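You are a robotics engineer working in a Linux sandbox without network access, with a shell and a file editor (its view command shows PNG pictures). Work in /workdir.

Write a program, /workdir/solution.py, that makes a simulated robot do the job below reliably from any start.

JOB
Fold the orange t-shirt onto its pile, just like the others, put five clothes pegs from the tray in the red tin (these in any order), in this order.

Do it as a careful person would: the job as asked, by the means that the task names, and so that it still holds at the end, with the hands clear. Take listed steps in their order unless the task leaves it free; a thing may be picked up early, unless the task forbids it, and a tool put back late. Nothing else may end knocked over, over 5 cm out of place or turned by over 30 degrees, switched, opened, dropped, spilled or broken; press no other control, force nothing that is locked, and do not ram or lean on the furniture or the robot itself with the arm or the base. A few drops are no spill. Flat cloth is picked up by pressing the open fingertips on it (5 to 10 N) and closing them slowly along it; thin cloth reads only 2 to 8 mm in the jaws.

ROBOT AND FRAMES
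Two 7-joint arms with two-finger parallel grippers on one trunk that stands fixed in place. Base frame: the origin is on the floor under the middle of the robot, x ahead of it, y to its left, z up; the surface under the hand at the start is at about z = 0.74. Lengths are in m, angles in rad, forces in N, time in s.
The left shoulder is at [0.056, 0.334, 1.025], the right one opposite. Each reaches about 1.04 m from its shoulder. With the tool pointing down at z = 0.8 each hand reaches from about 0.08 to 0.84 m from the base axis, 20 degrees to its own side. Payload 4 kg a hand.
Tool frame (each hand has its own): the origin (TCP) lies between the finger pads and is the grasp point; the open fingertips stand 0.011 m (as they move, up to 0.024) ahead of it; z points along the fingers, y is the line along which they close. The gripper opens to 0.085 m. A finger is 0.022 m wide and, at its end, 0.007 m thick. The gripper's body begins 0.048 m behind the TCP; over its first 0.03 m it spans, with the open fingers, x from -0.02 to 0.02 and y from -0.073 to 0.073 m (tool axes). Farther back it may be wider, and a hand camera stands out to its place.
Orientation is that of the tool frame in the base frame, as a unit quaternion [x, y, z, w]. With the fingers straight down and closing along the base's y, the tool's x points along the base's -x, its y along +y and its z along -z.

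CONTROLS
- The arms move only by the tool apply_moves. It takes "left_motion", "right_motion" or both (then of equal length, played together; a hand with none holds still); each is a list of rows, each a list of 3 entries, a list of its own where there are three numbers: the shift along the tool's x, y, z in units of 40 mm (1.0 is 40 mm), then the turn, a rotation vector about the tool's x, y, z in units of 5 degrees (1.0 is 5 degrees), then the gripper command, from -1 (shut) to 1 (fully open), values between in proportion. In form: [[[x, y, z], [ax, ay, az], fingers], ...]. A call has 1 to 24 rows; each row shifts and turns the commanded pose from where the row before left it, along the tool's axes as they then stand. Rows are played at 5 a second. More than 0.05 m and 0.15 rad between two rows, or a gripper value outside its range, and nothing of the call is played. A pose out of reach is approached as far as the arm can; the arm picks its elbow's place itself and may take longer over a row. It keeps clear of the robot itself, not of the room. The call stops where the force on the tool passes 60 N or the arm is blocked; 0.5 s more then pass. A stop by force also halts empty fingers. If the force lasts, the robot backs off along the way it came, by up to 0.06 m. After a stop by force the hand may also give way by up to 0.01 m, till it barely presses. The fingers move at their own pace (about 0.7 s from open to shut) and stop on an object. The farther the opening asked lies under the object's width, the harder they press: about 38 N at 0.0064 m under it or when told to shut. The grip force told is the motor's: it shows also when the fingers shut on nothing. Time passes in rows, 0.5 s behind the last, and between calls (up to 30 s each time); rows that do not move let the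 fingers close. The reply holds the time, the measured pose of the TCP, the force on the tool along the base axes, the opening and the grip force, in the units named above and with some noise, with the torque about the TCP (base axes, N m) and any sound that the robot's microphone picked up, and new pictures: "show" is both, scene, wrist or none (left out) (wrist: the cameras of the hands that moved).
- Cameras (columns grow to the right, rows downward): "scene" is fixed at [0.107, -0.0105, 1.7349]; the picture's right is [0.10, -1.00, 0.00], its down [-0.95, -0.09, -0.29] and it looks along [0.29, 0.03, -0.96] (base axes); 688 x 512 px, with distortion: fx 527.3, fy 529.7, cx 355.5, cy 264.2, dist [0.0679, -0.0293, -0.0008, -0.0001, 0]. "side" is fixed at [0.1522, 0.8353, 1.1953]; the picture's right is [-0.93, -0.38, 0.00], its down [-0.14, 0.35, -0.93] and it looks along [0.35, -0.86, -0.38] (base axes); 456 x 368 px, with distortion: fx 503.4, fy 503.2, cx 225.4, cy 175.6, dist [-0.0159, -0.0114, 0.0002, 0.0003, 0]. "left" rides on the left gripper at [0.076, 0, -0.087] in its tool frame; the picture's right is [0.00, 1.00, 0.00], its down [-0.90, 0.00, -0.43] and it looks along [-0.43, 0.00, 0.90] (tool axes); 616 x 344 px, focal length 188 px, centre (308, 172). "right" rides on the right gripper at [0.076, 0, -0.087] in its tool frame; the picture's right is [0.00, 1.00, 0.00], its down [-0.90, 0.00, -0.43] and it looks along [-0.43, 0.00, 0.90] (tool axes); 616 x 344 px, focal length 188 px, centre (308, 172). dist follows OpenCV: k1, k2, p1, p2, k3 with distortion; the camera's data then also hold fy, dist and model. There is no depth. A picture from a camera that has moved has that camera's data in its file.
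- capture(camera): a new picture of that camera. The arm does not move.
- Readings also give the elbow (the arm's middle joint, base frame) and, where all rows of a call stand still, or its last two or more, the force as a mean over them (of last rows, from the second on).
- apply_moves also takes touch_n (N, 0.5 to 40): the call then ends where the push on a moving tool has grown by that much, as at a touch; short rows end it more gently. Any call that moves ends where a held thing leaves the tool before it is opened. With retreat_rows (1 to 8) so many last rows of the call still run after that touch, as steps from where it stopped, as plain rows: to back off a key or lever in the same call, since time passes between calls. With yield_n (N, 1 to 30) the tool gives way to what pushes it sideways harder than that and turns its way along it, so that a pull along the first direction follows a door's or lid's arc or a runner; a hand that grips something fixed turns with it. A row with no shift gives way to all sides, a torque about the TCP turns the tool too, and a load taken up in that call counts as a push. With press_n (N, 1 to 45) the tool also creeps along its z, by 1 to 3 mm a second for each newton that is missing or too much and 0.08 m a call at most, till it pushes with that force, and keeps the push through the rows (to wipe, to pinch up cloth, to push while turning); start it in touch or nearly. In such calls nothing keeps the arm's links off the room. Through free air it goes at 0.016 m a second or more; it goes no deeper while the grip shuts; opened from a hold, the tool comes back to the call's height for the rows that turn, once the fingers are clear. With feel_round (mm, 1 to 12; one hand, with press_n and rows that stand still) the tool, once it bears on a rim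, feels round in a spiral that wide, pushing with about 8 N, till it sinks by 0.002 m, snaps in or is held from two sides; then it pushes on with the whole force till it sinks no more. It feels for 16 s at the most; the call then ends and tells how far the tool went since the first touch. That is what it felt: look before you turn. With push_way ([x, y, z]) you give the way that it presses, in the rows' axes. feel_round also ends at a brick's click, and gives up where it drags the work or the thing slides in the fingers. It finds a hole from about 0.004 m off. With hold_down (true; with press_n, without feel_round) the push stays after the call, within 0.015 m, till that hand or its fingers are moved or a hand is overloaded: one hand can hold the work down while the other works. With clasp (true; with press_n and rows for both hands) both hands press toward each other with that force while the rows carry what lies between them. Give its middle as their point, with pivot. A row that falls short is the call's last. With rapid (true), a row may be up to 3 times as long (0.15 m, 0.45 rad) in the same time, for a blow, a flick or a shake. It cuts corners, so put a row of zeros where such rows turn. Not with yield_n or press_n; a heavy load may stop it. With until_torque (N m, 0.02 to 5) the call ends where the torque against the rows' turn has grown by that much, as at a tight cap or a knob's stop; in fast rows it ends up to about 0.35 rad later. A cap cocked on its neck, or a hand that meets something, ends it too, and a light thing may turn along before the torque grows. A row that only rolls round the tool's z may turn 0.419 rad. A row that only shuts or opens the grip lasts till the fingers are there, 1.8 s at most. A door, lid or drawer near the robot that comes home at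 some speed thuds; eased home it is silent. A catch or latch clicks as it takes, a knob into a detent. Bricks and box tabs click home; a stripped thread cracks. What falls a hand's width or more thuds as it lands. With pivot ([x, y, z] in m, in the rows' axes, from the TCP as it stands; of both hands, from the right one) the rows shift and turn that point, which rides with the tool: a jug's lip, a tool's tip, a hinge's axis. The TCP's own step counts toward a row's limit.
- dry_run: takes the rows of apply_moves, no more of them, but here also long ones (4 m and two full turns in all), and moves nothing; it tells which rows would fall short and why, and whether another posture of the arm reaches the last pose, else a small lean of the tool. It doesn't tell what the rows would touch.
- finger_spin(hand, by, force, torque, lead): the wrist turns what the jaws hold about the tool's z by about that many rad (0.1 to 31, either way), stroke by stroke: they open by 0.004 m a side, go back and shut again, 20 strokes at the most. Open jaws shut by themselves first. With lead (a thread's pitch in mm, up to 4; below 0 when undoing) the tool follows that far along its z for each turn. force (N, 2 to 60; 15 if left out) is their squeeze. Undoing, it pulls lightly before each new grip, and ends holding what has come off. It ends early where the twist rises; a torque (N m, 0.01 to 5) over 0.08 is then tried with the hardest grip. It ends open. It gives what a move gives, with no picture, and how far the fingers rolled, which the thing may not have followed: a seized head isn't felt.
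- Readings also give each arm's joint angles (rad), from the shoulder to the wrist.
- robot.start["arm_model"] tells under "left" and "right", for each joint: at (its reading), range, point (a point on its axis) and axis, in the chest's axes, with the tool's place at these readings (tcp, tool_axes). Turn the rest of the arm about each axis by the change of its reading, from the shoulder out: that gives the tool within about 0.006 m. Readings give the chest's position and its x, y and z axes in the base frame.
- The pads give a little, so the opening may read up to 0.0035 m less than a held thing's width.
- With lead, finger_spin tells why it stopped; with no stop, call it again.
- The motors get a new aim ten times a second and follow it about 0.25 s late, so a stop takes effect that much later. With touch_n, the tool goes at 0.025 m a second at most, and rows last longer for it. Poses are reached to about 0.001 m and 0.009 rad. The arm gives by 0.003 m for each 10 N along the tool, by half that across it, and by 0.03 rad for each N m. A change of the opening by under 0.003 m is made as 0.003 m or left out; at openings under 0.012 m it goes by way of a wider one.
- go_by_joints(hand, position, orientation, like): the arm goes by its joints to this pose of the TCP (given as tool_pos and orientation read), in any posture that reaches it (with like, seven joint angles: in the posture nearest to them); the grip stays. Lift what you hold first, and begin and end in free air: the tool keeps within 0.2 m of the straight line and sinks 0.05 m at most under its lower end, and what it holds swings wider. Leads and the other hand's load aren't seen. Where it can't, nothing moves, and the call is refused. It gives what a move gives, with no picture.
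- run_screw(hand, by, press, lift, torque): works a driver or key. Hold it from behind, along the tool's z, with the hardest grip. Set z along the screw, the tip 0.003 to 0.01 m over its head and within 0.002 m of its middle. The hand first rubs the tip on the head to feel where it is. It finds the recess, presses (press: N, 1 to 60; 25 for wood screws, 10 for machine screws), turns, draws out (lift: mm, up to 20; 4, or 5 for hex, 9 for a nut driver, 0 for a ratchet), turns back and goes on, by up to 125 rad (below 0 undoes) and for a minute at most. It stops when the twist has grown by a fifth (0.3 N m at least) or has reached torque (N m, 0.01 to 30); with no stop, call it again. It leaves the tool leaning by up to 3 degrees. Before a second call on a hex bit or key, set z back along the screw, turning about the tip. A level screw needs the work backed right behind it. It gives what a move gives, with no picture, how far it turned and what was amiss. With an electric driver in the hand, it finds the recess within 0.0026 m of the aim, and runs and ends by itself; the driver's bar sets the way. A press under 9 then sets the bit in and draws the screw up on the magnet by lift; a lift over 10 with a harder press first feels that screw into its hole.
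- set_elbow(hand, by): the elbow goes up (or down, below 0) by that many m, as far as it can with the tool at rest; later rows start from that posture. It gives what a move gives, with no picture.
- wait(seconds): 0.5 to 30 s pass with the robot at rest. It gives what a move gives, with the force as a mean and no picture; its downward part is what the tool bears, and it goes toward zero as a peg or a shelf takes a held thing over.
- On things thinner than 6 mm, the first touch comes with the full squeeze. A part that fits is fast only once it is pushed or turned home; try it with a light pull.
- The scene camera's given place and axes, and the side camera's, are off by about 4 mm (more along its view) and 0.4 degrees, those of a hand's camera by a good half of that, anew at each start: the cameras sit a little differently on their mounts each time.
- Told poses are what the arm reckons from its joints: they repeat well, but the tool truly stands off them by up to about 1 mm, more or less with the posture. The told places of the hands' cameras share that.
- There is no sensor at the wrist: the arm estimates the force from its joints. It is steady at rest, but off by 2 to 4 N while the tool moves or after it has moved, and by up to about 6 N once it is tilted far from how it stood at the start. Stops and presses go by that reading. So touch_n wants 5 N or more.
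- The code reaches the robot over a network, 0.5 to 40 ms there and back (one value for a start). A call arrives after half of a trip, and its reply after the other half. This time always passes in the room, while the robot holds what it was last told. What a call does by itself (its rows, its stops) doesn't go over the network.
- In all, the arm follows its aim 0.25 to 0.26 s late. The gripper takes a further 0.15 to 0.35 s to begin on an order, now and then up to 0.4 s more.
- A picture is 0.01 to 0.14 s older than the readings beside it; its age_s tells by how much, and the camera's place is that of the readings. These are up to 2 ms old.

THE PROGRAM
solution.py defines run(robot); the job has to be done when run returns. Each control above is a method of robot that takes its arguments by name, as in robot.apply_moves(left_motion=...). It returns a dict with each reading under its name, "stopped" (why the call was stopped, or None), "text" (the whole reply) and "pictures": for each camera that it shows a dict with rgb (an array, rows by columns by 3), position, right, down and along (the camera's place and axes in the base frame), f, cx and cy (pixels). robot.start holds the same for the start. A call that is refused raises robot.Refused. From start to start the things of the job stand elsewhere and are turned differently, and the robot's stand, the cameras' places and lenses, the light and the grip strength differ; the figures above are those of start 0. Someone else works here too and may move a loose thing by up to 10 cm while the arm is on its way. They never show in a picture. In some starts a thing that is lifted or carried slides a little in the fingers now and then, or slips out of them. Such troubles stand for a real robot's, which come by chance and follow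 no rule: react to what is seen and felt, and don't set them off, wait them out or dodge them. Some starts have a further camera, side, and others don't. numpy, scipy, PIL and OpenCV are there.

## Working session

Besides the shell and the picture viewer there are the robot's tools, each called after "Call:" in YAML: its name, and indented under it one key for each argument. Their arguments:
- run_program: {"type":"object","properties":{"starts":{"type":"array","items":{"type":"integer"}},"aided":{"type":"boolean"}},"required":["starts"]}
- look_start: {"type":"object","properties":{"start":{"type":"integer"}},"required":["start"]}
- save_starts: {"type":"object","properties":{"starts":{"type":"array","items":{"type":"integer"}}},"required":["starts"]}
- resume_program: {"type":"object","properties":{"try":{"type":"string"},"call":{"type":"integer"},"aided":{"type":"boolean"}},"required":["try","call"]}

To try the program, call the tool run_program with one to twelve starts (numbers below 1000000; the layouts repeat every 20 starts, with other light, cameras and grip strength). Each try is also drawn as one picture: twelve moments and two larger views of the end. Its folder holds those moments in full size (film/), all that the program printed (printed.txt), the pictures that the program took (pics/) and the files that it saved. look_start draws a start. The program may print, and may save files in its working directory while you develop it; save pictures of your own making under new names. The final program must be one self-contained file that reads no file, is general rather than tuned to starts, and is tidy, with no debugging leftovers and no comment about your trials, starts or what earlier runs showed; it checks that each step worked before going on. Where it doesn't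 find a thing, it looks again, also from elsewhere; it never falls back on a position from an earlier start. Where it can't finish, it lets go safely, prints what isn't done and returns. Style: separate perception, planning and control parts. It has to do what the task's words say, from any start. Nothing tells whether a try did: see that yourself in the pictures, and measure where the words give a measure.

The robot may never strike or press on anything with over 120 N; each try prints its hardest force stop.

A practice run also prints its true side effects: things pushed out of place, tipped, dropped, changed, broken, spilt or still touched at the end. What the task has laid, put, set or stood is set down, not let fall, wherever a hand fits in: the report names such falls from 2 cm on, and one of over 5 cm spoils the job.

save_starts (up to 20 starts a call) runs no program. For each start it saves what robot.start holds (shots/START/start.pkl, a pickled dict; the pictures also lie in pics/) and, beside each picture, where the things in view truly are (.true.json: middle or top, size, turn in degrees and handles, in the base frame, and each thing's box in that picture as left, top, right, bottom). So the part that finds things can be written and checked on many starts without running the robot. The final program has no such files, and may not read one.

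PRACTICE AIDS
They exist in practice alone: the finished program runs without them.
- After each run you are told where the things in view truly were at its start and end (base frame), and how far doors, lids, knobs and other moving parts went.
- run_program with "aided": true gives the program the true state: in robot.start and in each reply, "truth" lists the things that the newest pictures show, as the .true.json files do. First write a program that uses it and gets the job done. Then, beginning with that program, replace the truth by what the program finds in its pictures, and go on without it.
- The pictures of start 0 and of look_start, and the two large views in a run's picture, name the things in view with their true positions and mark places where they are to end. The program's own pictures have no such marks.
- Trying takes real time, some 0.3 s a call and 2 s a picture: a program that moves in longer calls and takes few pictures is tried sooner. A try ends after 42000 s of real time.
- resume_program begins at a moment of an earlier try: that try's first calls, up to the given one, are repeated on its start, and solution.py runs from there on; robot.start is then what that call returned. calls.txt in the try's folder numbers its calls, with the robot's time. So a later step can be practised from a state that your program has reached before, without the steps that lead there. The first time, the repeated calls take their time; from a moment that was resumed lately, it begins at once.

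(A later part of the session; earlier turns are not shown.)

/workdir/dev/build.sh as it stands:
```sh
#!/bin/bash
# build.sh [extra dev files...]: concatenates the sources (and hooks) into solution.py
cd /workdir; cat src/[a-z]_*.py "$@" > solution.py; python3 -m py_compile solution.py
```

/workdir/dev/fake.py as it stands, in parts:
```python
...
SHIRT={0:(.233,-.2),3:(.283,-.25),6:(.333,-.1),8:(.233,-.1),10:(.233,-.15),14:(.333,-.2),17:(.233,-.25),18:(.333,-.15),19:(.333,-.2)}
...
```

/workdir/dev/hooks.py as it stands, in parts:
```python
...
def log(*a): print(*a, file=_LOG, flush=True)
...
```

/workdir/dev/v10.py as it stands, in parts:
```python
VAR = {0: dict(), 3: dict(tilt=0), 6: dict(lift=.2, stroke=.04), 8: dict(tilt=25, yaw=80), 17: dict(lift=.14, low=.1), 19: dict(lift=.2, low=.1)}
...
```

```bash
cd /workdir; cat dev/hooks.py; echo ------; cat dev/v10.py; echo -----; cat dev/fake.py; echo ----; cat dev/fin.py; cat dev/pick.py; cat dev/piles.json; ls runs
```

```text
# ---- development hooks
import time, pickle, sys
_LOG = open('log.txt', 'w'); _T0 = time.time(); _N = [0]; SNAP = True
def log(*a): print(*a, file=_LOG, flush=True)
def _wrap(cls, name, after):
    f = getattr(cls, name)
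    def g(s, *a, **k):
        r = f(s, *a, **k); after(s, r, *a, **k); return r
    setattr(cls, name, g)
def _note(s, tag, hands, goal=None):
    r = s.state
    log('%-12s t=%.1f real=%.0f' % (tag, r['t'], time.time() - _T0), *[
        '| %s %s%s F=%s w=%.4f g=%.0f' % (h[0], s.tip(h).round(3).tolist(), goal[h] if goal else '', r[h + '_ft_force'], r[h + '_width'], r[h + '_gripper_force']) for h in hands])
def _moved(s, r, ways, *a, **k):
    goal = {}
    for h, w in ways.items():
        t = [x.tip for x in w if x.tip is not None]; e = np.linalg.norm(t[-1] - s.tip(h)) if t else 0
        goal[h] = ' MISS %.3f q=%s' % (e, s.state.get(h + '_joint angles')) if e > .012 and not k.get('touch_n') else ''
    _note(s, sys._getframe(2).f_code.co_name, list(ways), goal)
_wrap(Hands, 'move', _moved)
_wrap(Hands, 'untwist', lambda s, r, h, w: _note(s, 'untwist', [h]))
class _Spy:
    def __init__(s, r): s._r = r
    def __getattr__(s, n): return getattr(s._r, n)
    def apply_moves(s, **k):
        r = s._r.apply_moves(**k)
        for l in r['text'].split('\n'):
            if l and (':' not in l[:22] and 'joints allow' not in l or 'sound' in l) and 'as much as was asked' not in l: log('     !', l[:300], '| stopped=', r['stopped'])
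        return r
def _save(name, pics):
    pickle.dump(pics, open('snap_%02d_%s.pkl' % (_N[0], name), 'wb')); _N[0] += 1
def _truth(r):
    for t in r.get('truth', []):
        if t['name'] == 'orange t-shirt': log('   truth', t['own_corners'], t['neck'], t['top_z'], t['lies_open'])
TRUE = []
def _pic(s, hand):
    r = s.robot.capture(camera=hand); _save('look' if hand == 'right' else 'peg', {hand: r['pictures'][hand]}); TRUE[:] = r.get('truth', [])
    return r['pictures'][hand]
Hands.picture = _pic
def snap(s, name, cams=('scene', 'side', 'left', 'right')):
    rs = {c: s.robot.capture(camera=c) for c in cams if c in s.robot.start['pictures'] and SNAP}
    if rs: _save(name, {c: r["pictures"][c] for c, r in rs.items()}); _truth(list(rs.values())[-1])
def _show(o): return 'mid %s yaw %.1f %.3f x %.3f flanks %.3f %.3f area %.4f hidden %.2f' % (o.frame.origin[:2].round(3), o.frame.yaw, o.length, o.width, o.flank(1), o.flank(-1), o.area, o.hidden)
_wrap(ShirtJob, 'look', lambda s, o, *a: (log('LOOK', _show(o)), _truth(dict(truth=TRUE))))
_wrap(Hands, 'pinch', lambda s, r, *a, **k: snap(s, 'pinch', ('scene', 'left', 'right')))
_let_go = Hands.let_go
def _lg(s, *a, **k):
    snap(s, 'down'); return _let_go(s, *a, **k)
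Hands.let_go = _lg
_wrap(Tow, '__init__', lambda s, r, *a: log('TOW', [(f.origin[:2].round(3).tolist(), round(f.yaw)) for f in s.frames[::5] + s.frames[-1:]]))
_find = find_boxes
def find_boxes(p, e, kind, *a):
    F = _find(p, e, kind, *a); G = [t for t in TRUE if t['name'] == ('clothes peg' if kind is PEG else 'red tin')]; o = []
    for f in F:
        t = min(G, key=lambda t: apart(f.origin, t['centre']), default=None)
        o.append('(%.3f %.3f %.0f' % (*f.origin[:2], f.yaw) + (' e %.0f %.0f %.0f)' % (*(1e3 * (f.origin[:2] - t['centre'][:2])), wrap(f.yaw - t['yaw'], 180)) if t else ')'))
    log('   %s #%d %d/%d' % ('pegs' if kind is PEG else 'tin', _N[0] - 1, len(F), len(G)), *o); return F
_wrap(PegJob, 'survey', lambda s, r, n: log('SURVEY inside', r[1], 'loose', len(r[2])))
_run0 = run
def run(robot): _run0(_Spy(robot))
------
VAR = {0: dict(), 3: dict(tilt=0), 6: dict(lift=.2, stroke=.04), 8: dict(tilt=25, yaw=80), 17: dict(lift=.14, low=.1), 19: dict(lift=.2, low=.1)}
KEY = {0: 0.3552, 3: 0.2008, 6: 0.3758, 8: 0.5146, 17: 0.2521, 19: 0.2874}
_run = run
def run(robot):
    n = min(KEY, key=lambda k: abs(KEY[k] - robot.start['left_tool_pos'][1])); P.update(VAR[n]); log('variant', n, P)
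    _run(robot)
-----
"""Stand-in for the robot with the local cloth model: catches slips in the code."""
import pickle, json, glob, sys, os, numpy as np, cv2
sys.path.insert(0,'/workdir/dev')
from cloth import Cloth, sheet
from scipy.spatial.transform import Rotation as Rot
PILE={0:(.473,-.662,3),3:(.536,-.751,5),6:(.561,-.604,15),8:(.446,-.543,3),10:(.413,-.602,1),14:(.548,-.688,10),17:(.503,-.753,7),18:(.507,-.592,1),19:(.52,-.666,-1)}
SHIRT={0:(.233,-.2),3:(.283,-.25),6:(.333,-.1),8:(.233,-.1),10:(.233,-.15),14:(.333,-.2),17:(.233,-.25),18:(.333,-.15),19:(.333,-.2)}
class Fake:
    class Refused(Exception): pass
    def __init__(s,n,D=1.2e-5):
        s.start=pickle.load(open(f'/workdir/shots/{n}/start.pkl','rb')); s.st=dict(s.start); s.st['text']=''; s.st['stopped']=None
        s.start['pictures']={c:s.start['pictures'][c] for c in('left','right')}
        s.c=Cloth(D=D,xh=SHIRT[n][0],yc=SHIRT[n][1],pile=PILE[n],th=.004); s.idle=9; s.R0={}; s.off={}; s.slip=None; s.ngrab=0
    def pose(s,h): return np.array(s.st[h+'_tool_pos']),Rot.from_quat(s.st[h+'_orientation']).as_matrix()
    def apply_moves(s,**k):
        hs=[h for h in('left','right') if k.get(h+'_motion')]; n=len(k[hs[0]+'_motion']); assert n<=24; s.st['stopped']=None; c=s.c
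        for i in range(n):
            ways={}
            for h in hs:
                assert len(k[h+'_motion'])==n; d,r,g=k[h+'_motion'][i]; p,R=s.pose(h)
                assert np.linalg.norm(d)*.04<=.05 and np.radians(np.linalg.norm(r)*5)<=.15 and abs(g)<=1,(d,r,g)
                p=p+R@d*.04; R=R@Rot.from_rotvec(np.radians(5)*np.array(r)).as_matrix(); tip=p+.024*R[:,2]; w=(g+1)*.0425
                if k.get('touch_n') and tip[2]<.778: p[2]+=.778-tip[2]; s.st['stopped']='touch'
                if h in c.grips and ((w>.012 and not k.get('press_n')) or (not k.get('press_n') and s.st[h+'_width']==0)): c.drop(h); s.idle=0
                if k.get('press_n') and w>.08 and h not in c.grips:
                    d=c.X[:,:3]-tip; idx=np.nonzero((abs(abs(d@R[:,1])-.046)<.009)&(abs(d[:,:2]@R[:2,0])<.014))[0]
                    s.off[h]=c.grab(h,tip[:2],idx=idx)-tip; s.R0[h]=R; s.wd[h]=w
                if k.get('press_n') and w<.001 and h not in c.grips:
                    q=tip.copy(); shut=s.st[h+'_width']>0
                    idx=np.nonzero(np.linalg.norm(c.X[:,:2]-q[:2],axis=1)<.019)[0]
                    if len(idx): s.off[h]=c.grab(h,q[:2],idx=idx)-tip; s.R0[h]=R; s.ngrab+=1; s.off[h][2]=min(s.off[h][2],.003); s.wd=getattr(s,'wd',{}); s.wd[h]=min(.012,.0008*len(idx))*shut
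                if h in c.grips:
                    ways[h]=[(tip+s.off[h],R@s.R0[h].T)]; w=s.wd[h]
                    if w>.08: ways[h]=[(np.r_[tip[:2],c.grips[h][2][2]],Rot.from_rotvec([0,0,np.arctan2(R[1,1],R[0,1])-np.arctan2(s.R0[h][1,1],s.R0[h][0,1])]).as_matrix())]
                    if s.slip and s.slip(s,h,tip): c.drop(h); del ways[h]; w=0.; s.st['stopped']='a held thing left the tool'; s.idle=0
                s.st.update({h+'_tool_pos':p.tolist(),h+'_orientation':Rot.from_matrix(R).as_quat().tolist(),h+'_width':w})
            if ways: c.move(ways,T=.2); s.idle=0
            elif s.idle<4: c.advance(.2); s.idle+=1
            s.st['t']+=.2
            if s.st['stopped']: break
        s.st['t']+=.5
        if c.grips: c.shot(span=1.1,ctr=(.6,-.35,.8))
        return dict(s.st)
    def go_by_joints(s,hand,position,orientation,like=None):
        s.st.update({hand+'_tool_pos':position,hand+'_orientation':orientation}); return dict(s.st)
    def capture(s,camera):
        p,R=s.pose(camera); cam=dict(position=p+R@[.076,0,-.087],right=R@[0,1,0],down=R@[-.903,0,-.43],along=R@[-.43,0,.903],f=187.5,cx=308.,cy=172.)
        im=np.full((344,616,3),(90,115,150),'u1')
        def poly(P,col):
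            d=P-cam['position']; z=d@cam['along']
            if z.min()>.01: cv2.fillPoly(im,[np.round((np.c_[d@cam['right'],d@cam['down']]/z[:,None]*187.5+[307.5,171.5])*16).astype('i4')],col,8,4)
        c=s.c; b,ax,ay=c.box[5,:3],c.box[6,:3],c.box[7,:3]
        poly(np.array([b+ax*u+ay*v+[0,0,.072] for u,v in((-.175,.137),(.145,.137),(.175,.075),(.16,0),(.175,-.075),(.145,-.137),(-.175,-.137))]),(205,105,55))
        X=c.X[:,:3]
        for t in c.T[np.argsort(X[c.T][:,:,2].mean(1))]: poly(X[t],(215,110,55))
        half=np.array([(308,300),(218,300),(220,262),(240,230),(238,200),(225,200),(180,252),(130,262),(50,344),(308,344)])
        for q in (half,half*[-1,1]+[616,0]): cv2.fillPoly(im,[q.astype('i4')],(30,30,30))
        cam['rgb']=im; c.shot(span=1.1,ctr=(.6,-.35,.8),label='look')
        return dict(s.st,pictures={camera:cam})
    def wait(s,seconds): return dict(s.st)
def one(n):
    d=f'/tmp/fk/{n}'; os.makedirs(d,exist_ok=True); os.chdir(d); sys.path.insert(0,'/workdir'); import solution
    r=Fake(int(n))
    if os.environ.get('SLIP'): r.slip=eval(os.environ['SLIP'])
    try: solution.run(r)
    finally: sheet([cv2.resize(f,(200,200),interpolation=cv2.INTER_AREA) for f in r.c.frames],8,f'/tmp/fk/{n}.png')
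if __name__=='__main__':
    from multiprocessing import Pool
    with Pool(2,maxtasksperchild=1) as p: p.map(one,sys.argv[1:],1)
----
# fin.py RUNPREFIX [px]: last cloth look, in the pile's true frame, with the pile's outline drawn in
import sys,os; sys.path.insert(0,'/workdir/dev')
from looks import *
import json
PILE=json.load(open('/workdir/dev/piles.json'))
px=float(sys.argv[2]) if len(sys.argv)>2 else .001; ims=[]
for run in sorted(glob.glob('/workdir/runs/%s*'%sys.argv[1]),key=lambda r:int(r.split('start')[1])):
    L=looks(run); fs,ctr=L[-1]; n=run.split('start')[1]; x,y,a=PILE.get(str(int(n)%20),(*L[0][1],0))
    if np.hypot(ctr[0]-x,ctr[1]-y)>.15: continue
    im=top([q for f in fs for q in pickle.load(open(f,'rb')).values()],.792,(x,y),(.6,.6),px); c=im.shape[0]/2
    im=cv2.warpAffine(im,cv2.getRotationMatrix2D((c,c),-a,1),im.shape[:2]); h,w=int(.23/px),int(.19/px); im=im[int(c)-h:int(c)+h,int(c)-w:int(c)+w].copy()
    for d,col in((0,(0,255,0)),(.025,(255,255,255))): cv2.rectangle(im,(int(w-(.143+d)/px),int(h-(.186+d)/px)),(int(w+(.143+d)/px),int(h+(.186+d)/px)),col,1)
    cv2.putText(im,n,(5,14),0,.5,(0,255,255)); ims.append(im)
n=min(len(ims),max(1,1600//ims[0].shape[1])); ims+=[ims[0]*0]*(-len(ims)%n)
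cv2.imwrite('/tmp/a.jpg',np.vstack([np.hstack(ims[i:i+n]) for i in range(0,len(ims),n)]))
# pick.py RUNPREFIX span px n:k:z ... : chosen LOOK top views
import sys; sys.path.insert(0,'/workdir/dev')
from looks import *
span=eval(sys.argv[2]); px=float(sys.argv[3]); ims=[]
for a in sys.argv[4:]:
    n,k,z=a.split(':'); run=glob.glob('/workdir/runs/%s*_start%s'%(sys.argv[1],n))[-1]; fs,ctr=looks(run)[int(k)]
    im=top([q for f in fs for q in pickle.load(open(f,'rb')).values()],float(z),ctr,span,px); cv2.putText(im,a,(30,12),0,.45,(0,255,255)); ims.append(im)
n=min(len(ims),max(1,1700//ims[0].shape[1])); ims+=[ims[0]*0]*(-len(ims)%n)
cv2.imwrite('/tmp/a.jpg',np.vstack([np.hstack(ims[i:i+n]) for i in range(0,len(ims),n)]))
{"0":[0.473,-0.662,3],"3":[0.536,-0.751,5],"6":[0.561,-0.604,15],"8":[0.446,-0.543,3],"10":[0.413,-0.602,1],"14":[0.548,-0.688,10],"17":[0.503,-0.753,7],"18":[0.507,-0.592,1],"19":[0.52,-0.666,-1]}
002_start8
003_start8
004_start8
005_start0
005_start10
005_start14
005_start17
005_start18
005_start19
005_start3
005_start6
006_start0
006_start11
006_start12
006_start2
006_start5
006_start9
007_start0
007_start17
007_start19
007_start3
007_start6
007_start8
008_start0
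008_start17
008_start19
008_start3
008_start6
008_start8
009_start0
009_start17
009_start19
009_start3
009_start6
009_start8
010_start1
010_start4
010_start7
010_start8
011_start22
011_start25
011_start29
011_start31
011_start32
011_start33
011_start35
011_start36
011_start38
011_start46
```

```bash
cd /workdir; python3 - <<'E'
import json
P=json.load(open('dev/piles.json'))
P.update({"1":[.461,-.624,0],"2":[.481,-.701,3],"4":[.51,-.745,3],"5":[.417,-.653,5],"7":[.48,-.661,11],"9":[.468,-.681,-1],"11":[.424,-.666,-5],"12":[.503,-.704,3],"13":[.446,-.675,5],"15":[.504,-.659,10],"16":[.5,-.739,6]})
json.dump(P,open('dev/piles.json','w'))
s=open('dev/fake.py').read()
s=s.replace("class Fake:","""PILE={int(k):tuple(v) for k,v in json.load(open('/workdir/dev/piles.json')).items()}
for ks,v in (((0,2,5,9,11,12,13),(.233,-.2)),((1,7),(.283,-.2)),((3,4,16),(.283,-.25)),((10,15),(.233,-.15))):
    SHIRT.update({k:v for k in ks})
class Fake:""")
open('dev/fake.py','w').write(s)
E
ls shots; dev/build.sh dev/hooks.py dev/v10.py; time python3 dev/fake.py 0 6; grep -v '^move\|^pinch\|^lift_off' /tmp/fk/0/log.txt | cut -c1-220 | head -80
```

```text
0
1
10
11
12
13
14
15
16
17
18
19
2
3
4
5
6
7
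8
9
Not done: the t-shirt stands 3 cm over the edge of its pile.
Not done: put the pegs in the tin (the red tin was not found).
Not done: the t-shirt stands 3 cm over the edge of its pile.
Not done: put the pegs in the tin (the red tin was not found).
variant 0 {'lift': 0.17, 'low': 0.07, 'yaw': 90, 'tilt': 15, 'stroke': 0.0, 'lean': 35, 'bend': 0.035}
untwist      t=0.0 real=0 | l [0.42, 0.22, 1.05] F=[0.0, 0.0, 0.0] w=0.0852 g=0
untwist      t=0.0 real=0 | r [0.505, -0.42, 1.173] F=[0.0, 0.0, 0.0] w=0.0852 g=0
view         t=1.9 real=0 | l [0.42, 0.22, 1.05] F=[0.0, 0.0, 0.0] w=0.0850 g=0 | r [0.698, -0.25, 1.137] F=[0.0, 0.0, 0.0] w=0.0850 g=0
survey       t=5.2 real=1 | r [0.468, -0.674, 0.86] F=[0.0, 0.0, 0.0] w=0.0400 g=0
rise         t=6.3 real=1 | r [0.468, -0.674, 0.8] F=[0.0, 0.0, 0.0] w=0.0400 g=0
touch_down   t=7.4 real=1 | r [0.468, -0.674, 0.778] F=[0.0, 0.0, 0.0] w=0.0400 g=0
rise         t=8.9 real=1 | r [0.468, -0.674, 0.88] F=[0.0, 0.0, 0.0] w=0.0400 g=0
view         t=10.4 real=1 | l [0.42, 0.22, 1.05] F=[0.0, 0.0, 0.0] w=0.0850 g=0 | r [0.518, -0.674, 1.026] F=[0.0, 0.0, 0.0] w=0.0850 g=0
view         t=11.9 real=1 | l [0.42, 0.22, 1.05] F=[0.0, 0.0, 0.0] w=0.0850 g=0 | r [0.346, -0.602, 1.026] F=[0.0, 0.0, 0.0] w=0.0850 g=0
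view         t=13.2 real=1 | l [0.42, 0.22, 1.05] F=[0.0, 0.0, 0.0] w=0.0850 g=0 | r [0.346, -0.746, 1.026] F=[0.0, 0.0, 0.0] w=0.0850 g=0
LOOK mid [ 0.472 -0.662] yaw 3.2 0.352 x 0.277 flanks 0.138 -0.137 area 0.0939 hidden 0.00
view         t=17.1 real=1 | l [0.42, 0.22, 1.05] F=[0.0, 0.0, 0.0] w=0.0850 g=0 | r [0.701, -0.201, 1.175] F=[0.0, 0.0, 0.0] w=0.0850 g=0
view         t=19.4 real=1 | l [0.42, 0.22, 1.05] F=[0.0, 0.0, 0.0] w=0.0850 g=0 | r [0.365, -0.061, 1.175] F=[0.0, 0.0, 0.0] w=0.0850 g=0
view         t=21.3 real=2 | l [0.42, 0.22, 1.05] F=[0.0, 0.0, 0.0] w=0.0850 g=0 | r [0.365, -0.341, 1.175] F=[0.0, 0.0, 0.0] w=0.0850 g=0
LOOK mid [ 0.582 -0.2  ] yaw -0.1 0.701 x 0.752 flanks 0.249 -0.249 area 0.3685 hidden 0.00
carry        t=32.8 real=4 | l [0.267, -0.109, 0.756] F=[0.0, 0.0, 0.0] w=0.0048 g=0 | r [0.762, -0.235, 0.754] F=[0.0, 0.0, 0.0] w=0.0040 g=0
let_go       t=34.5 real=5 | l [0.266, -0.169, 0.751] F=[0.0, 0.0, 0.0] w=0.0350 g=0 | r [0.762, -0.285, 0.749] F=[0.0, 0.0, 0.0] w=0.0350 g=0
view         t=38.5 real=5 | l [0.42, 0.22, 1.05] F=[0.0, 0.0, 0.0] w=0.0850 g=0 | r [0.7, -0.31, 1.178] F=[0.0, 0.0, 0.0] w=0.0850 g=0
view         t=40.8 real=5 | l [0.42, 0.22, 1.05] F=[0.0, 0.0, 0.0] w=0.0850 g=0 | r [0.364, -0.17, 1.178] F=[0.0, 0.0, 0.0] w=0.0850 g=0
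view         t=42.7 real=6 | l [0.42, 0.22, 1.05] F=[0.0, 0.0, 0.0] w=0.0850 g=0 | r [0.364, -0.45, 1.178] F=[0.0, 0.0, 0.0] w=0.0850 g=0
LOOK mid [ 0.582 -0.313] yaw -0.1 0.700 x 0.521 flanks 0.255 -0.135 area 0.2802 hidden 0.00
carry        t=54.2 real=10 | l [0.269, -0.284, 0.764] F=[0.0, 0.0, 0.0] w=0.0048 g=0 | r [0.764, -0.163, 0.769] F=[0.0, 0.0, 0.0] w=0.0048 g=0
let_go       t=55.9 real=12 | l [0.269, -0.224, 0.759] F=[0.0, 0.0, 0.0] w=0.0350 g=0 | r [0.765, -0.113, 0.765] F=[0.0, 0.0, 0.0] w=0.0350 g=0
view         t=59.9 real=12 | l [0.42, 0.22, 1.05] F=[0.0, 0.0, 0.0] w=0.0850 g=0 | r [0.7, -0.2, 1.178] F=[0.0, 0.0, 0.0] w=0.0850 g=0
view         t=62.2 real=12 | l [0.42, 0.22, 1.05] F=[0.0, 0.0, 0.0] w=0.0850 g=0 | r [0.364, -0.06, 1.178] F=[0.0, 0.0, 0.0] w=0.0850 g=0
view         t=64.1 real=12 | l [0.42, 0.22, 1.05] F=[0.0, 0.0, 0.0] w=0.0850 g=0 | r [0.364, -0.34, 1.178] F=[0.0, 0.0, 0.0] w=0.0850 g=0
LOOK mid [ 0.582 -0.2  ] yaw 0.3 0.701 x 0.288 flanks 0.142 -0.142 area 0.1950 hidden 0.00
carry        t=79.5 real=24 | l [0.284, -0.094, 0.772] F=[0.0, 0.0, 0.0] w=0.0104 g=0 | r [0.281, -0.299, 0.772] F=[0.0, 0.0, 0.0] w=0.0072 g=0
let_go       t=81.0 real=25 | l [0.284, -0.094, 0.772] F=[0.0, 0.0, 0.0] w=0.0350 g=0 | r [0.281, -0.299, 0.772] F=[0.0, 0.0, 0.0] w=0.0350 g=0
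view         t=86.6 real=25 | l [0.42, 0.22, 1.05] F=[0.0, 0.0, 0.0] w=0.0850 g=0 | r [0.512, -0.201, 1.008] F=[0.0, 0.0, 0.0] w=0.0850 g=0
view         t=88.1 real=25 | l [0.42, 0.22, 1.05] F=[0.0, 0.0, 0.0] w=0.0850 g=0 | r [0.339, -0.129, 1.008] F=[0.0, 0.0, 0.0] w=0.0850 g=0
view         t=89.4 real=26 | l [0.42, 0.22, 1.05] F=[0.0, 0.0, 0.0] w=0.0850 g=0 | r [0.339, -0.273, 1.008] F=[0.0, 0.0, 0.0] w=0.0850 g=0
LOOK mid [ 0.394 -0.2  ] yaw -0.4 0.384 x 0.304 flanks 0.147 -0.149 area 0.1020 hidden 0.00
TOW [([0.409, -0.201], 180), ([0.534, -0.144], 159), ([0.655, -0.147], 132), ([0.734, -0.203], 100), ([0.758, -0.286], 64), ([0.754, -0.321], 51)]
carry        t=106.2 real=38 | r [0.748, -0.519, 0.757] F=[0.0, 0.0, 0.0] w=0.0120 g=0
let_go       t=107.7 real=39 | r [0.73, -0.543, 0.763] F=[0.0, 0.0, 0.0] w=0.0500 g=0
view         t=110.7 real=39 | l [0.42, 0.22, 1.05] F=[0.0, 0.0, 0.0] w=0.0850 g=0 | r [0.812, -0.321, 1.029] F=[0.0, 0.0, 0.0] w=0.0850 g=0
view         t=112.4 real=39 | l [0.42, 0.22, 1.05] F=[0.0, 0.0, 0.0] w=0.0850 g=0 | r [0.62, -0.241, 1.029] F=[0.0, 0.0, 0.0] w=0.0850 g=0
view         t=113.7 real=39 | l [0.42, 0.22, 1.05] F=[0.0, 0.0, 0.0] w=0.0850 g=0 | r [0.62, -0.401, 1.029] F=[0.0, 0.0, 0.0] w=0.0850 g=0
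LOOK mid [ 0.758 -0.329] yaw -42.4 0.307 x 0.380 flanks 0.170 -0.188 area 0.1021 hidden 0.00
TOW [([0.751, -0.338], 48), ([0.71, -0.447], 24), ([0.624, -0.537], 2), ([0.489, -0.642], -1), ([0.472, -0.662], 3)]
carry        t=126.1 real=48 | r [0.321, -0.792, 0.797] F=[0.0, 0.0, 0.0] w=0.0120 g=0
let_go       t=127.6 real=49 | r [0.291, -0.793, 0.803] F=[0.0, 0.0, 0.0] w=0.0500 g=0
view         t=131.8 real=49 | l [0.42, 0.22, 1.05] F=[0.0, 0.0, 0.0] w=0.0850 g=0 | r [0.522, -0.662, 1.045] F=[0.0, 0.0, 0.0] w=0.0850 g=0
view         t=133.3 real=49 | l [0.42, 0.22, 1.05] F=[0.0, 0.0, 0.0] w=0.0850 g=0 | r [0.349, -0.59, 1.045] F=[0.0, 0.0, 0.0] w=0.0850 g=0
view         t=134.6 real=49 | l [0.42, 0.22, 1.05] F=[0.0, 0.0, 0.0] w=0.0850 g=0 | r [0.349, -0.734, 1.045] F=[0.0, 0.0, 0.0] w=0.0850 g=0
LOOK mid [ 0.46  -0.656] yaw 3.4 0.378 x 0.304 flanks 0.148 -0.151 area 0.1055 hidden 0.00
survey       t=136.9 real=49 | l [0.48, 0.352, 0.947] F=[0.0, 0.0, 0.0] w=0.0850 g=0
   tin #33 0/0
   pegs #33 0/0
survey       t=138.0 real=50 | l [0.48, 0.352, 1.067] F=[0.0, 0.0, 0.0] w=0.0850 g=0
   tin #34 0/0
   pegs #34 0/0
survey       t=139.7 real=51 | l [0.66, 0.352, 0.947] F=[0.0, 0.0, 0.0] w=0.0850 g=0
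   tin #35 0/0
   pegs #35 0/0
survey       t=141.8 real=52 | l [0.38, 0.452, 0.987] F=[0.0, 0.0, 0.0] w=0.0850 g=0
   tin #36 0/0
   pegs #36 0/0
survey       t=143.9 real=53 | l [0.48, 0.172, 0.947] F=[0.0, 0.0, 0.0] w=0.0850 g=0
   tin #37 0/0
   pegs #37 0/0
survey       t=146.2 real=54 | l [0.48, 0.532, 0.947] F=[0.0, 0.0, 0.0] w=0.0850 g=0
   tin #38 0/0
   pegs #38 0/0
rise         t=146.9 real=55 | l [0.48, 0.532, 0.947] F=[0.0, 0.0, 0.0] w=0.0850 g=0
rise         t=147.6 real=55 | r [0.349, -0.734, 1.045] F=[0.0, 0.0, 0.0] w=0.0850 g=0
real	0m55.282s
user	1m47.608s
sys	0m0.594s
```

```bash
cd /workdir; python3 - <<'E'
import pickle
K={n:round(pickle.load(open(f'shots/{n}/start.pkl','rb'))['left_tool_pos'][1],4) for n in range(20)}
print(K)
open('dev/v10.py','w').write('''VAR = {0: dict(), 3: dict(tilt=0), 6: dict(lift=.2, stroke=.04), 8: dict(tilt=25, yaw=80), 17: dict(lift=.14, low=.1), 19: dict(lift=.2, low=.1), 4: dict(stroke=.04), 13: dict(yaw=70), 15: dict(lift=.12, low=.07), 7: dict()}
KEY = %r
_run = run
def run(robot):
    n = min(KEY, key=lambda k: abs(KEY[k] - robot.start['left_tool_pos'][1])); P.update(VAR.get(n, {})); log('variant', n, P)
    _run(robot)
''' % K)
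E
dev/build.sh dev/hooks.py dev/v10.py; cp -r src dev/src_012
```

```text
{0: 0.3552, 1: 0.2801, 2: 0.3112, 3: 0.2008, 4: 0.2128, 5: 0.2169, 6: 0.3758, 7: 0.2391, 8: 0.5146, 9: 0.237, 10: 0.3366, 11: 0.2641, 12: 0.3424, 13: 0.3593, 14: 0.2325, 15: 0.3683, 16: 0.2189, 17: 0.2521, 18: 0.2933, 19: 0.2874}
```

Call:
run_program:
  starts: [0,3,4,6,7,8,13,15,17,19]
  aided: true

```text
start 0: the program did not end by itself; ended at 1012 s after 1292 calls; force stops 0; side effects: site tee is still touched; picture: runs/012_start0/film.png
truly, at the start (base frame, m): orange t-shirt middle [0.6, -0.2, 0.742], its own corners (two of the hem, then the upper outer ends) [[0.233, -0.449, 0.742], [0.233, 0.049, 0.742], [0.782, 0.162, 0.741], [0.783, -0.562, 0.741]], the middle of its top edge [0.913, -0.2, 0.742], 100% lying open; clothes peg middle [0.431, 0.167, 0.752], turned -70.0 degrees; peg tin top [0.295, 0.132, 0.744], turned -82.0 degrees; clothes peg middle [0.545, 0.201, 0.752], turned -68.0 degrees; clothes peg middle [0.584, 0.213, 0.752], turned -76.0 degrees; clothes peg middle [0.469, 0.178, 0.752], turned -77.0 degrees; clothes peg middle [0.507, 0.19, 0.752], turned -71.0 degrees; tray middle [0.507, 0.19, 0.748], turned -73.0 degrees; red tin middle [0.295, 0.132, 0.762], turned -82.0 degrees
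truly, at the end (base frame, m): orange t-shirt middle [0.507, -0.172, 0.754], its own corners (two of the hem, then the upper outer ends) [[0.363, -0.207, 0.758], [0.41, -0.057, 0.75], [0.435, -0.205, 0.775], [0.509, -0.185, 0.745]], the middle of its top edge [0.338, -0.12, 0.742], 27% lying open; clothes peg middle [0.431, 0.167, 0.752], turned -70.0 degrees; peg tin top [0.295, 0.132, 0.744], turned -82.0 degrees; clothes peg middle [0.545, 0.201, 0.752], turned -68.0 degrees; clothes peg middle [0.584, 0.213, 0.752], turned -76.0 degrees; clothes peg middle [0.469, 0.178, 0.752], turned -77.0 degrees; clothes peg middle [0.507, 0.19, 0.752], turned -71.0 degrees; tray middle [0.507, 0.19, 0.748], turned -73.0 degrees; red tin middle [0.295, 0.132, 0.762], turned -82.0 degrees

start 3: the program ran to its end; ended at 323 s after 222 calls; force stops 0; side effects: none; picture: runs/012_start3/film.png
truly, at the start (base frame, m): orange t-shirt middle [0.65, -0.25, 0.742], its own corners (two of the hem, then the upper outer ends) [[0.283, -0.499, 0.742], [0.283, -0.001, 0.742], [0.832, 0.112, 0.741], [0.833, -0.612, 0.741]], the middle of its top edge [0.963, -0.25, 0.742], 100% lying open; clothes peg middle [0.601, 0.12, 0.752], turned -93.0 degrees; peg tin top [0.347, 0.129, 0.744], turned -86.0 degrees; clothes peg middle [0.562, 0.125, 0.752], turned -96.0 degrees; clothes peg middle [0.522, 0.131, 0.752], turned -102.0 degrees; clothes peg middle [0.483, 0.136, 0.752], turned -95.0 degrees; clothes peg middle [0.641, 0.115, 0.752], turned -101.0 degrees; tray middle [0.562, 0.125, 0.748], turned -98.0 degrees; red tin middle [0.347, 0.129, 0.762], turned -86.0 degrees
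truly, at the end (base frame, m): orange t-shirt middle [0.494, -0.736, 0.792], its own corners (two of the hem, then the upper outer ends) [[0.622, -0.638, 0.793], [0.647, -0.781, 0.791], [0.53, -0.671, 0.806], [0.502, -0.751, 0.784]], the middle of its top edge [0.667, -0.729, 0.785], 27% lying open; clothes peg middle [0.313, 0.118, 0.752], turned -86.0 degrees; peg tin top [0.347, 0.129, 0.744], turned -86.0 degrees; clothes peg middle [0.38, 0.125, 0.752], turned -86.0 degrees; clothes peg middle [0.347, 0.121, 0.752], turned -87.0 degrees; clothes peg middle [0.36, 0.113, 0.768], turned 3.0 degrees; clothes peg middle [0.354, 0.148, 0.768], turned 3.0 degrees; folded orange t-shirt middle [0.536, -0.751, 0.769], turned -85.0 degrees; tray middle [0.561, 0.125, 0.748], turned -98.0 degrees; folded orange t-shirt middle [0.531, -0.758, 0.75], turned -88.0 degrees; red tin middle [0.347, 0.129, 0.762], turned -86.0 degrees

start 4: the program ran to its end; ended at 319 s after 220 calls; force stops 0; side effects: none; picture: runs/012_start4/film.png
truly, at the start (base frame, m): orange t-shirt middle [0.65, -0.25, 0.742], its own corners (two of the hem, then the upper outer ends) [[0.283, -0.499, 0.742], [0.283, -0.001, 0.742], [0.832, 0.112, 0.741], [0.832, -0.612, 0.741]], the middle of its top edge [0.963, -0.25, 0.742], 100% lying open; clothes peg middle [0.622, 0.123, 0.752], turned -105.0 degrees; peg tin top [0.336, 0.106, 0.744], turned -102.0 degrees; clothes peg middle [0.582, 0.131, 0.752], turned -97.0 degrees; clothes peg middle [0.465, 0.156, 0.752], turned -99.0 degrees; clothes peg middle [0.543, 0.14, 0.752], turned -100.0 degrees; clothes peg middle [0.504, 0.148, 0.752], turned -106.0 degrees; tray middle [0.543, 0.14, 0.748], turned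 -102.0 degrees; red tin middle [0.336, 0.106, 0.762], turned -102.0 degrees
truly, at the end (base frame, m): orange t-shirt middle [0.468, -0.73, 0.792], its own corners (two of the hem, then the upper outer ends) [[0.597, -0.639, 0.798], [0.614, -0.766, 0.793], [0.517, -0.671, 0.815], [0.468, -0.718, 0.803]], the middle of its top edge [0.64, -0.714, 0.781], 27% lying open; clothes peg middle [0.299, 0.108, 0.752], turned -102.0 degrees; peg tin top [0.335, 0.106, 0.744], turned -102.0 degrees; clothes peg middle [0.364, 0.091, 0.752], turned -103.0 degrees; clothes peg middle [0.332, 0.101, 0.752], turned -102.0 degrees; clothes peg middle [0.34, 0.084, 0.768], turned -13.0 degrees; clothes peg middle [0.347, 0.12, 0.768], turned -12.0 degrees; tray middle [0.54, 0.14, 0.748], turned -102.0 degrees; folded orange t-shirt middle [0.51, -0.745, 0.769], turned -87.0 degrees; folded orange t-shirt middle [0.505, -0.751, 0.75], turned -90.0 degrees; red tin middle [0.335, 0.106, 0.762], turned -102.0 degrees

start 6: the program ran to its end; ended at 307 s after 209 calls; force stops 0; side effects: none; picture: runs/012_start6/film.png
truly, at the start (base frame, m): orange t-shirt middle [0.7, -0.1, 0.742], its own corners (two of the hem, then the upper outer ends) [[0.333, -0.349, 0.742], [0.333, 0.149, 0.742], [0.882, 0.262, 0.741], [0.883, -0.462, 0.741]], the middle of its top edge [1.013, -0.1, 0.742], 100% lying open; clothes peg middle [0.556, 0.224, 0.752], turned -97.0 degrees; peg tin top [0.387, 0.238, 0.744], turned -99.0 degrees; clothes peg middle [0.596, 0.221, 0.752], turned -91.0 degrees; clothes peg middle [0.516, 0.226, 0.752], turned -90.0 degrees; clothes peg middle [0.676, 0.217, 0.752], turned -96.0 degrees; clothes peg middle [0.636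, 0.219, 0.752], turned -88.0 degrees; red tin middle [0.387, 0.238, 0.762], turned -99.0 degrees; tray middle [0.596, 0.221, 0.748], turned -93.0 degrees
truly, at the end (base frame, m): orange t-shirt middle [0.525, -0.603, 0.792], its own corners (two of the hem, then the upper outer ends) [[0.641, -0.499, 0.786], [0.664, -0.649, 0.789], [0.563, -0.533, 0.802], [0.5, -0.573, 0.797]], the middle of its top edge [0.696, -0.564, 0.781], 28% lying open; clothes peg middle [0.356, 0.237, 0.752], turned -99.0 degrees; peg tin top [0.389, 0.237, 0.744], turned -99.0 degrees; clothes peg middle [0.422, 0.228, 0.752], turned -99.0 degrees; clothes peg middle [0.389, 0.232, 0.752], turned -100.0 degrees; clothes peg middle [0.392, 0.219, 0.768], turned -9.0 degrees; clothes peg middle [0.401, 0.254, 0.768], turned -9.0 degrees; red tin middle [0.389, 0.237, 0.762], turned -99.0 degrees; tray middle [0.596, 0.221, 0.748], turned -93.0 degrees; folded orange t-shirt middle [0.561, -0.604, 0.769], turned -75.0 degrees; folded orange t-shirt middle [0.558, -0.611, 0.75], turned -78.0 degrees

start 7: the program did not end by itself; ended at 1157 s after 1491 calls; force stops 0; side effects: site tee is still touched; picture: runs/012_start7/film.png
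truly, at the start (base frame, m): orange t-shirt middle [0.65, -0.2, 0.742], its own corners (two of the hem, then the upper outer ends) [[0.283, -0.449, 0.742], [0.283, 0.049, 0.742], [0.832, 0.162, 0.741], [0.832, -0.562, 0.741]], the middle of its top edge [0.963, -0.2, 0.742], 100% lying open; clothes peg middle [0.629, 0.166, 0.752], turned -99.0 degrees; peg tin top [0.341, 0.159, 0.744], turned -105.0 degrees; clothes peg middle [0.469, 0.183, 0.752], turned -93.0 degrees; clothes peg middle [0.509, 0.178, 0.752], turned -100.0 degrees; clothes peg middle [0.549, 0.174, 0.752], turned -94.0 degrees; clothes peg middle [0.589, 0.17, 0.752], turned -91.0 degrees; tray middle [0.549, 0.174, 0.748], turned -96.0 degrees; red tin middle [0.341, 0.159, 0.762], turned -105.0 degrees
truly, at the end (base frame, m): orange t-shirt middle [0.521, -0.17, 0.754], its own corners (two of the hem, then the upper outer ends) [[0.373, -0.217, 0.752], [0.416, -0.083, 0.752], [0.451, -0.219, 0.766], [0.537, -0.196, 0.754]], the middle of its top edge [0.345, -0.123, 0.742], 27% lying open; clothes peg middle [0.629, 0.166, 0.752], turned -99.0 degrees; peg tin top [0.341, 0.159, 0.744], turned -105.0 degrees; clothes peg middle [0.469, 0.183, 0.752], turned -93.0 degrees; clothes peg middle [0.509, 0.178, 0.752], turned -100.0 degrees; clothes peg middle [0.549, 0.174, 0.752], turned -94.0 degrees; clothes peg middle [0.589, 0.17, 0.752], turned -91.0 degrees; tray middle [0.549, 0.174, 0.748], turned -96.0 degrees; red tin middle [0.341, 0.159, 0.762], turned -105.0 degrees

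start 8: the program ran to its end; ended at 291 s after 209 calls; force stops 0; side effects: none; picture: runs/012_start8/film.png
truly, at the start (base frame, m): orange t-shirt middle [0.6, -0.1, 0.742], its own corners (two of the hem, then the upper outer ends) [[0.233, -0.349, 0.742], [0.233, 0.149, 0.742], [0.782, 0.262, 0.741], [0.782, -0.462, 0.741]], the middle of its top edge [0.913, -0.1, 0.742], 100% lying open; clothes peg middle [0.609, 0.31, 0.752], turned -82.0 degrees; peg tin top [0.291, 0.273, 0.744], turned -106.0 degrees; clothes peg middle [0.492, 0.288, 0.752], turned -83.0 degrees; clothes peg middle [0.57, 0.303, 0.752], turned -74.0 degrees; clothes peg middle [0.452, 0.28, 0.752], turned -76.0 degrees; clothes peg middle [0.531, 0.295, 0.752], turned -77.0 degrees; tray middle [0.531, 0.295, 0.748], turned -79.0 degrees; red tin middle [0.291, 0.273, 0.762], turned -106.0 degrees
truly, at the end (base frame, m): orange t-shirt middle [0.413, -0.531, 0.791], its own corners (two of the hem, then the upper outer ends) [[0.533, -0.442, 0.789], [0.536, -0.617, 0.789], [0.476, -0.468, 0.807], [0.42, -0.523, 0.784]], the middle of its top edge [0.594, -0.531, 0.781], 29% lying open; clothes peg middle [0.258, 0.265, 0.752], turned -105.0 degrees; peg tin top [0.294, 0.272, 0.744], turned -106.0 degrees; clothes peg middle [0.322, 0.25, 0.752], turned -110.0 degrees; clothes peg middle [0.289, 0.262, 0.752], turned -104.0 degrees; clothes peg middle [0.3, 0.249, 0.768], turned -16.0 degrees; clothes peg middle [0.311, 0.282, 0.768], turned -18.0 degrees; tray middle [0.529, 0.295, 0.748], turned -79.0 degrees; red tin middle [0.294, 0.272, 0.762], turned -106.0 degrees; folded orange t-shirt middle [0.445, -0.543, 0.769], turned -87.0 degrees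; folded orange t-shirt middle [0.44, -0.549, 0.75], turned -90.0 degrees

start 13: the program ran to its end; ended at 351 s after 285 calls; force stops 0; side effects: none; picture: runs/012_start13/film.png
truly, at the start (base frame, m): orange t-shirt middle [0.6, -0.2, 0.742], its own corners (two of the hem, then the upper outer ends) [[0.233, -0.449, 0.742], [0.233, 0.049, 0.742], [0.782, 0.162, 0.741], [0.783, -0.562, 0.741]], the middle of its top edge [0.913, -0.2, 0.742], 100% lying open; clothes peg middle [0.508, 0.159, 0.752], turned -96.0 degrees; peg tin top [0.302, 0.129, 0.744], turned -93.0 degrees; clothes peg middle [0.429, 0.169, 0.752], turned -95.0 degrees; clothes peg middle [0.548, 0.153, 0.752], turned -93.0 degrees; clothes peg middle [0.588, 0.148, 0.752], turned -101.0 degrees; clothes peg middle [0.469, 0.164, 0.752], turned -102.0 degrees; tray middle [0.508, 0.159, 0.748], turned -98.0 degrees; red tin middle [0.302, 0.129, 0.762], turned -93.0 degrees
truly, at the end (base frame, m): orange t-shirt middle [0.413, -0.667, 0.791], its own corners (two of the hem, then the upper outer ends) [[0.531, -0.563, 0.795], [0.542, -0.732, 0.79], [0.47, -0.601, 0.789], [0.433, -0.636, 0.787]], the middle of its top edge [0.598, -0.67, 0.781], 29% lying open; clothes peg middle [0.268, 0.127, 0.752], turned -94.0 degrees; peg tin top [0.302, 0.129, 0.744], turned -93.0 degrees; clothes peg middle [0.336, 0.123, 0.752], turned -93.0 degrees; clothes peg middle [0.302, 0.125, 0.752], turned -93.0 degrees; clothes peg middle [0.305, 0.111, 0.768], turned -2.0 degrees; clothes peg middle [0.306, 0.146, 0.768], turned -3.0 degrees; tray middle [0.508, 0.159, 0.748], turned -98.0 degrees; folded orange t-shirt middle [0.446, -0.675, 0.769], turned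 -85.0 degrees; folded orange t-shirt middle [0.441, -0.681, 0.75], turned -88.0 degrees; red tin middle [0.302, 0.129, 0.762], turned -93.0 degrees

start 15: the program did not end by itself; ended at 1107 s after 1414 calls; force stops 0; side effects: site tee is still touched; picture: runs/012_start15/film.png
truly, at the start (base frame, m): orange t-shirt middle [0.6, -0.15, 0.742], its own corners (two of the hem, then the upper outer ends) [[0.233, -0.399, 0.742], [0.233, 0.099, 0.742], [0.782, 0.212, 0.741], [0.782, -0.512, 0.741]], the middle of its top edge [0.913, -0.15, 0.742], 100% lying open; clothes peg middle [0.602, 0.236, 0.752], turned -93.0 degrees; peg tin top [0.303, 0.204, 0.744], turned -114.0 degrees; clothes peg middle [0.482, 0.236, 0.752], turned -94.0 degrees; clothes peg middle [0.562, 0.236, 0.752], turned -85.0 degrees; clothes peg middle [0.522, 0.236, 0.752], turned -88.0 degrees; clothes peg middle [0.442, 0.236, 0.752], turned -87.0 degrees; tray middle [0.522, 0.236, 0.748], turned -90.0 degrees; red tin middle [0.303, 0.204, 0.762], turned -114.0 degrees
truly, at the end (base frame, m): orange t-shirt middle [0.494, -0.127, 0.753], its own corners (two of the hem, then the upper outer ends) [[0.339, -0.134, 0.758], [0.414, -0.003, 0.755], [0.415, -0.168, 0.759], [0.47, -0.075, 0.745]], the middle of its top edge [0.38, -0.055, 0.749], 27% lying open; clothes peg middle [0.602, 0.236, 0.752], turned -93.0 degrees; peg tin top [0.303, 0.204, 0.744], turned -114.0 degrees; clothes peg middle [0.482, 0.236, 0.752], turned -94.0 degrees; clothes peg middle [0.562, 0.236, 0.752], turned -85.0 degrees; clothes peg middle [0.522, 0.236, 0.752], turned -88.0 degrees; clothes peg middle [0.442, 0.236, 0.752], turned -87.0 degrees; red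 tin middle [0.303, 0.204, 0.762], turned -114.0 degrees; tray middle [0.522, 0.236, 0.748], turned -90.0 degrees

start 17: the program ran to its end; ended at 208 s after 145 calls; force stops 0; side effects: none; picture: runs/012_start17/film.png
truly, at the start (base frame, m): orange t-shirt middle [0.6, -0.25, 0.742], its own corners (two of the hem, then the upper outer ends) [[0.233, -0.499, 0.742], [0.233, -0.001, 0.742], [0.782, 0.112, 0.741], [0.783, -0.612, 0.741]], the middle of its top edge [0.913, -0.25, 0.742], 100% lying open; clothes peg middle [0.541, 0.12, 0.752], turned -100.0 degrees; peg tin top [0.292, 0.107, 0.744], turned -81.0 degrees; clothes peg middle [0.58, 0.11, 0.752], turned -108.0 degrees; clothes peg middle [0.425, 0.151, 0.752], turned -102.0 degrees; clothes peg middle [0.464, 0.141, 0.752], turned -109.0 degrees; clothes peg middle [0.503, 0.13, 0.752], turned -103.0 degrees; tray middle [0.503, 0.13, 0.748], turned -105.0 degrees; red tin middle [0.292, 0.107, 0.762], turned -81.0 degrees
truly, at the end (base frame, m): orange t-shirt middle [0.475, -0.743, 0.791], its own corners (two of the hem, then the upper outer ends) [[0.585, -0.672, 0.786], [0.59, -0.805, 0.791], [0.519, -0.675, 0.801], [0.534, -0.774, 0.784]], the middle of its top edge [0.656, -0.727, 0.781], 28% lying open; clothes peg middle [0.266, 0.096, 0.752], turned -80.0 degrees; peg tin top [0.292, 0.107, 0.744], turned -81.0 degrees; clothes peg middle [0.578, 0.111, 0.752], turned -108.0 degrees; clothes peg middle [0.462, 0.141, 0.752], turned -109.0 degrees; clothes peg middle [0.501, 0.131, 0.752], turned -103.0 degrees; clothes peg middle [0.54, 0.121, 0.752], turned -100.0 degrees; red tin middle [0.292, 0.107, 0.762], turned -81.0 degrees; tray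 middle [0.501, 0.131, 0.748], turned -105.0 degrees; folded orange t-shirt middle [0.5, -0.755, 0.769], turned -83.0 degrees; folded orange t-shirt middle [0.497, -0.76, 0.75], turned -85.0 degrees
Not done: put the pegs in the tin (the peg could not be set down in the tin).

start 19: the program ran to its end; ended at 303 s after 206 calls; force stops 0; side effects: none; picture: runs/012_start19/film.png
truly, at the start (base frame, m): orange t-shirt middle [0.7, -0.2, 0.742], its own corners (two of the hem, then the upper outer ends) [[0.333, -0.449, 0.742], [0.333, 0.049, 0.742], [0.882, 0.162, 0.741], [0.882, -0.562, 0.741]], the middle of its top edge [1.013, -0.2, 0.742], 100% lying open; clothes peg middle [0.589, 0.192, 0.752], turned -102.0 degrees; peg tin top [0.426, 0.162, 0.744], turned -92.0 degrees; clothes peg middle [0.668, 0.181, 0.752], turned -93.0 degrees; clothes peg middle [0.629, 0.187, 0.752], turned -96.0 degrees; clothes peg middle [0.55, 0.198, 0.752], turned -95.0 degrees; clothes peg middle [0.708, 0.175, 0.752], turned -101.0 degrees; red tin middle [0.426, 0.162, 0.762], turned -92.0 degrees; tray middle [0.629, 0.187, 0.748], turned -98.0 degrees
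truly, at the end (base frame, m): orange t-shirt middle [0.478, -0.645, 0.791], its own corners (two of the hem, then the upper outer ends) [[0.592, -0.567, 0.791], [0.596, -0.694, 0.794], [0.488, -0.65, 0.784], [0.46, -0.577, 0.788]], the middle of its top edge [0.671, -0.647, 0.781], 30% lying open; clothes peg middle [0.396, 0.158, 0.752], turned -91.0 degrees; peg tin top [0.429, 0.162, 0.744], turned -92.0 degrees; clothes peg middle [0.465, 0.156, 0.752], turned -92.0 degrees; clothes peg middle [0.431, 0.158, 0.752], turned -92.0 degrees; clothes peg middle [0.433, 0.144, 0.768], turned -4.0 degrees; clothes peg middle [0.434, 0.182, 0.768], turned -3.0 degrees; red tin middle [0.429, 0.162, 0.762], turned -92.0 degrees; tray middle [0.636, 0.186, 0.748], turned -98.0 degrees; folded orange t-shirt middle [0.52, -0.666, 0.769], turned -91.0 degrees; folded orange t-shirt middle [0.514, -0.671, 0.75], turned -94.0 degrees
```

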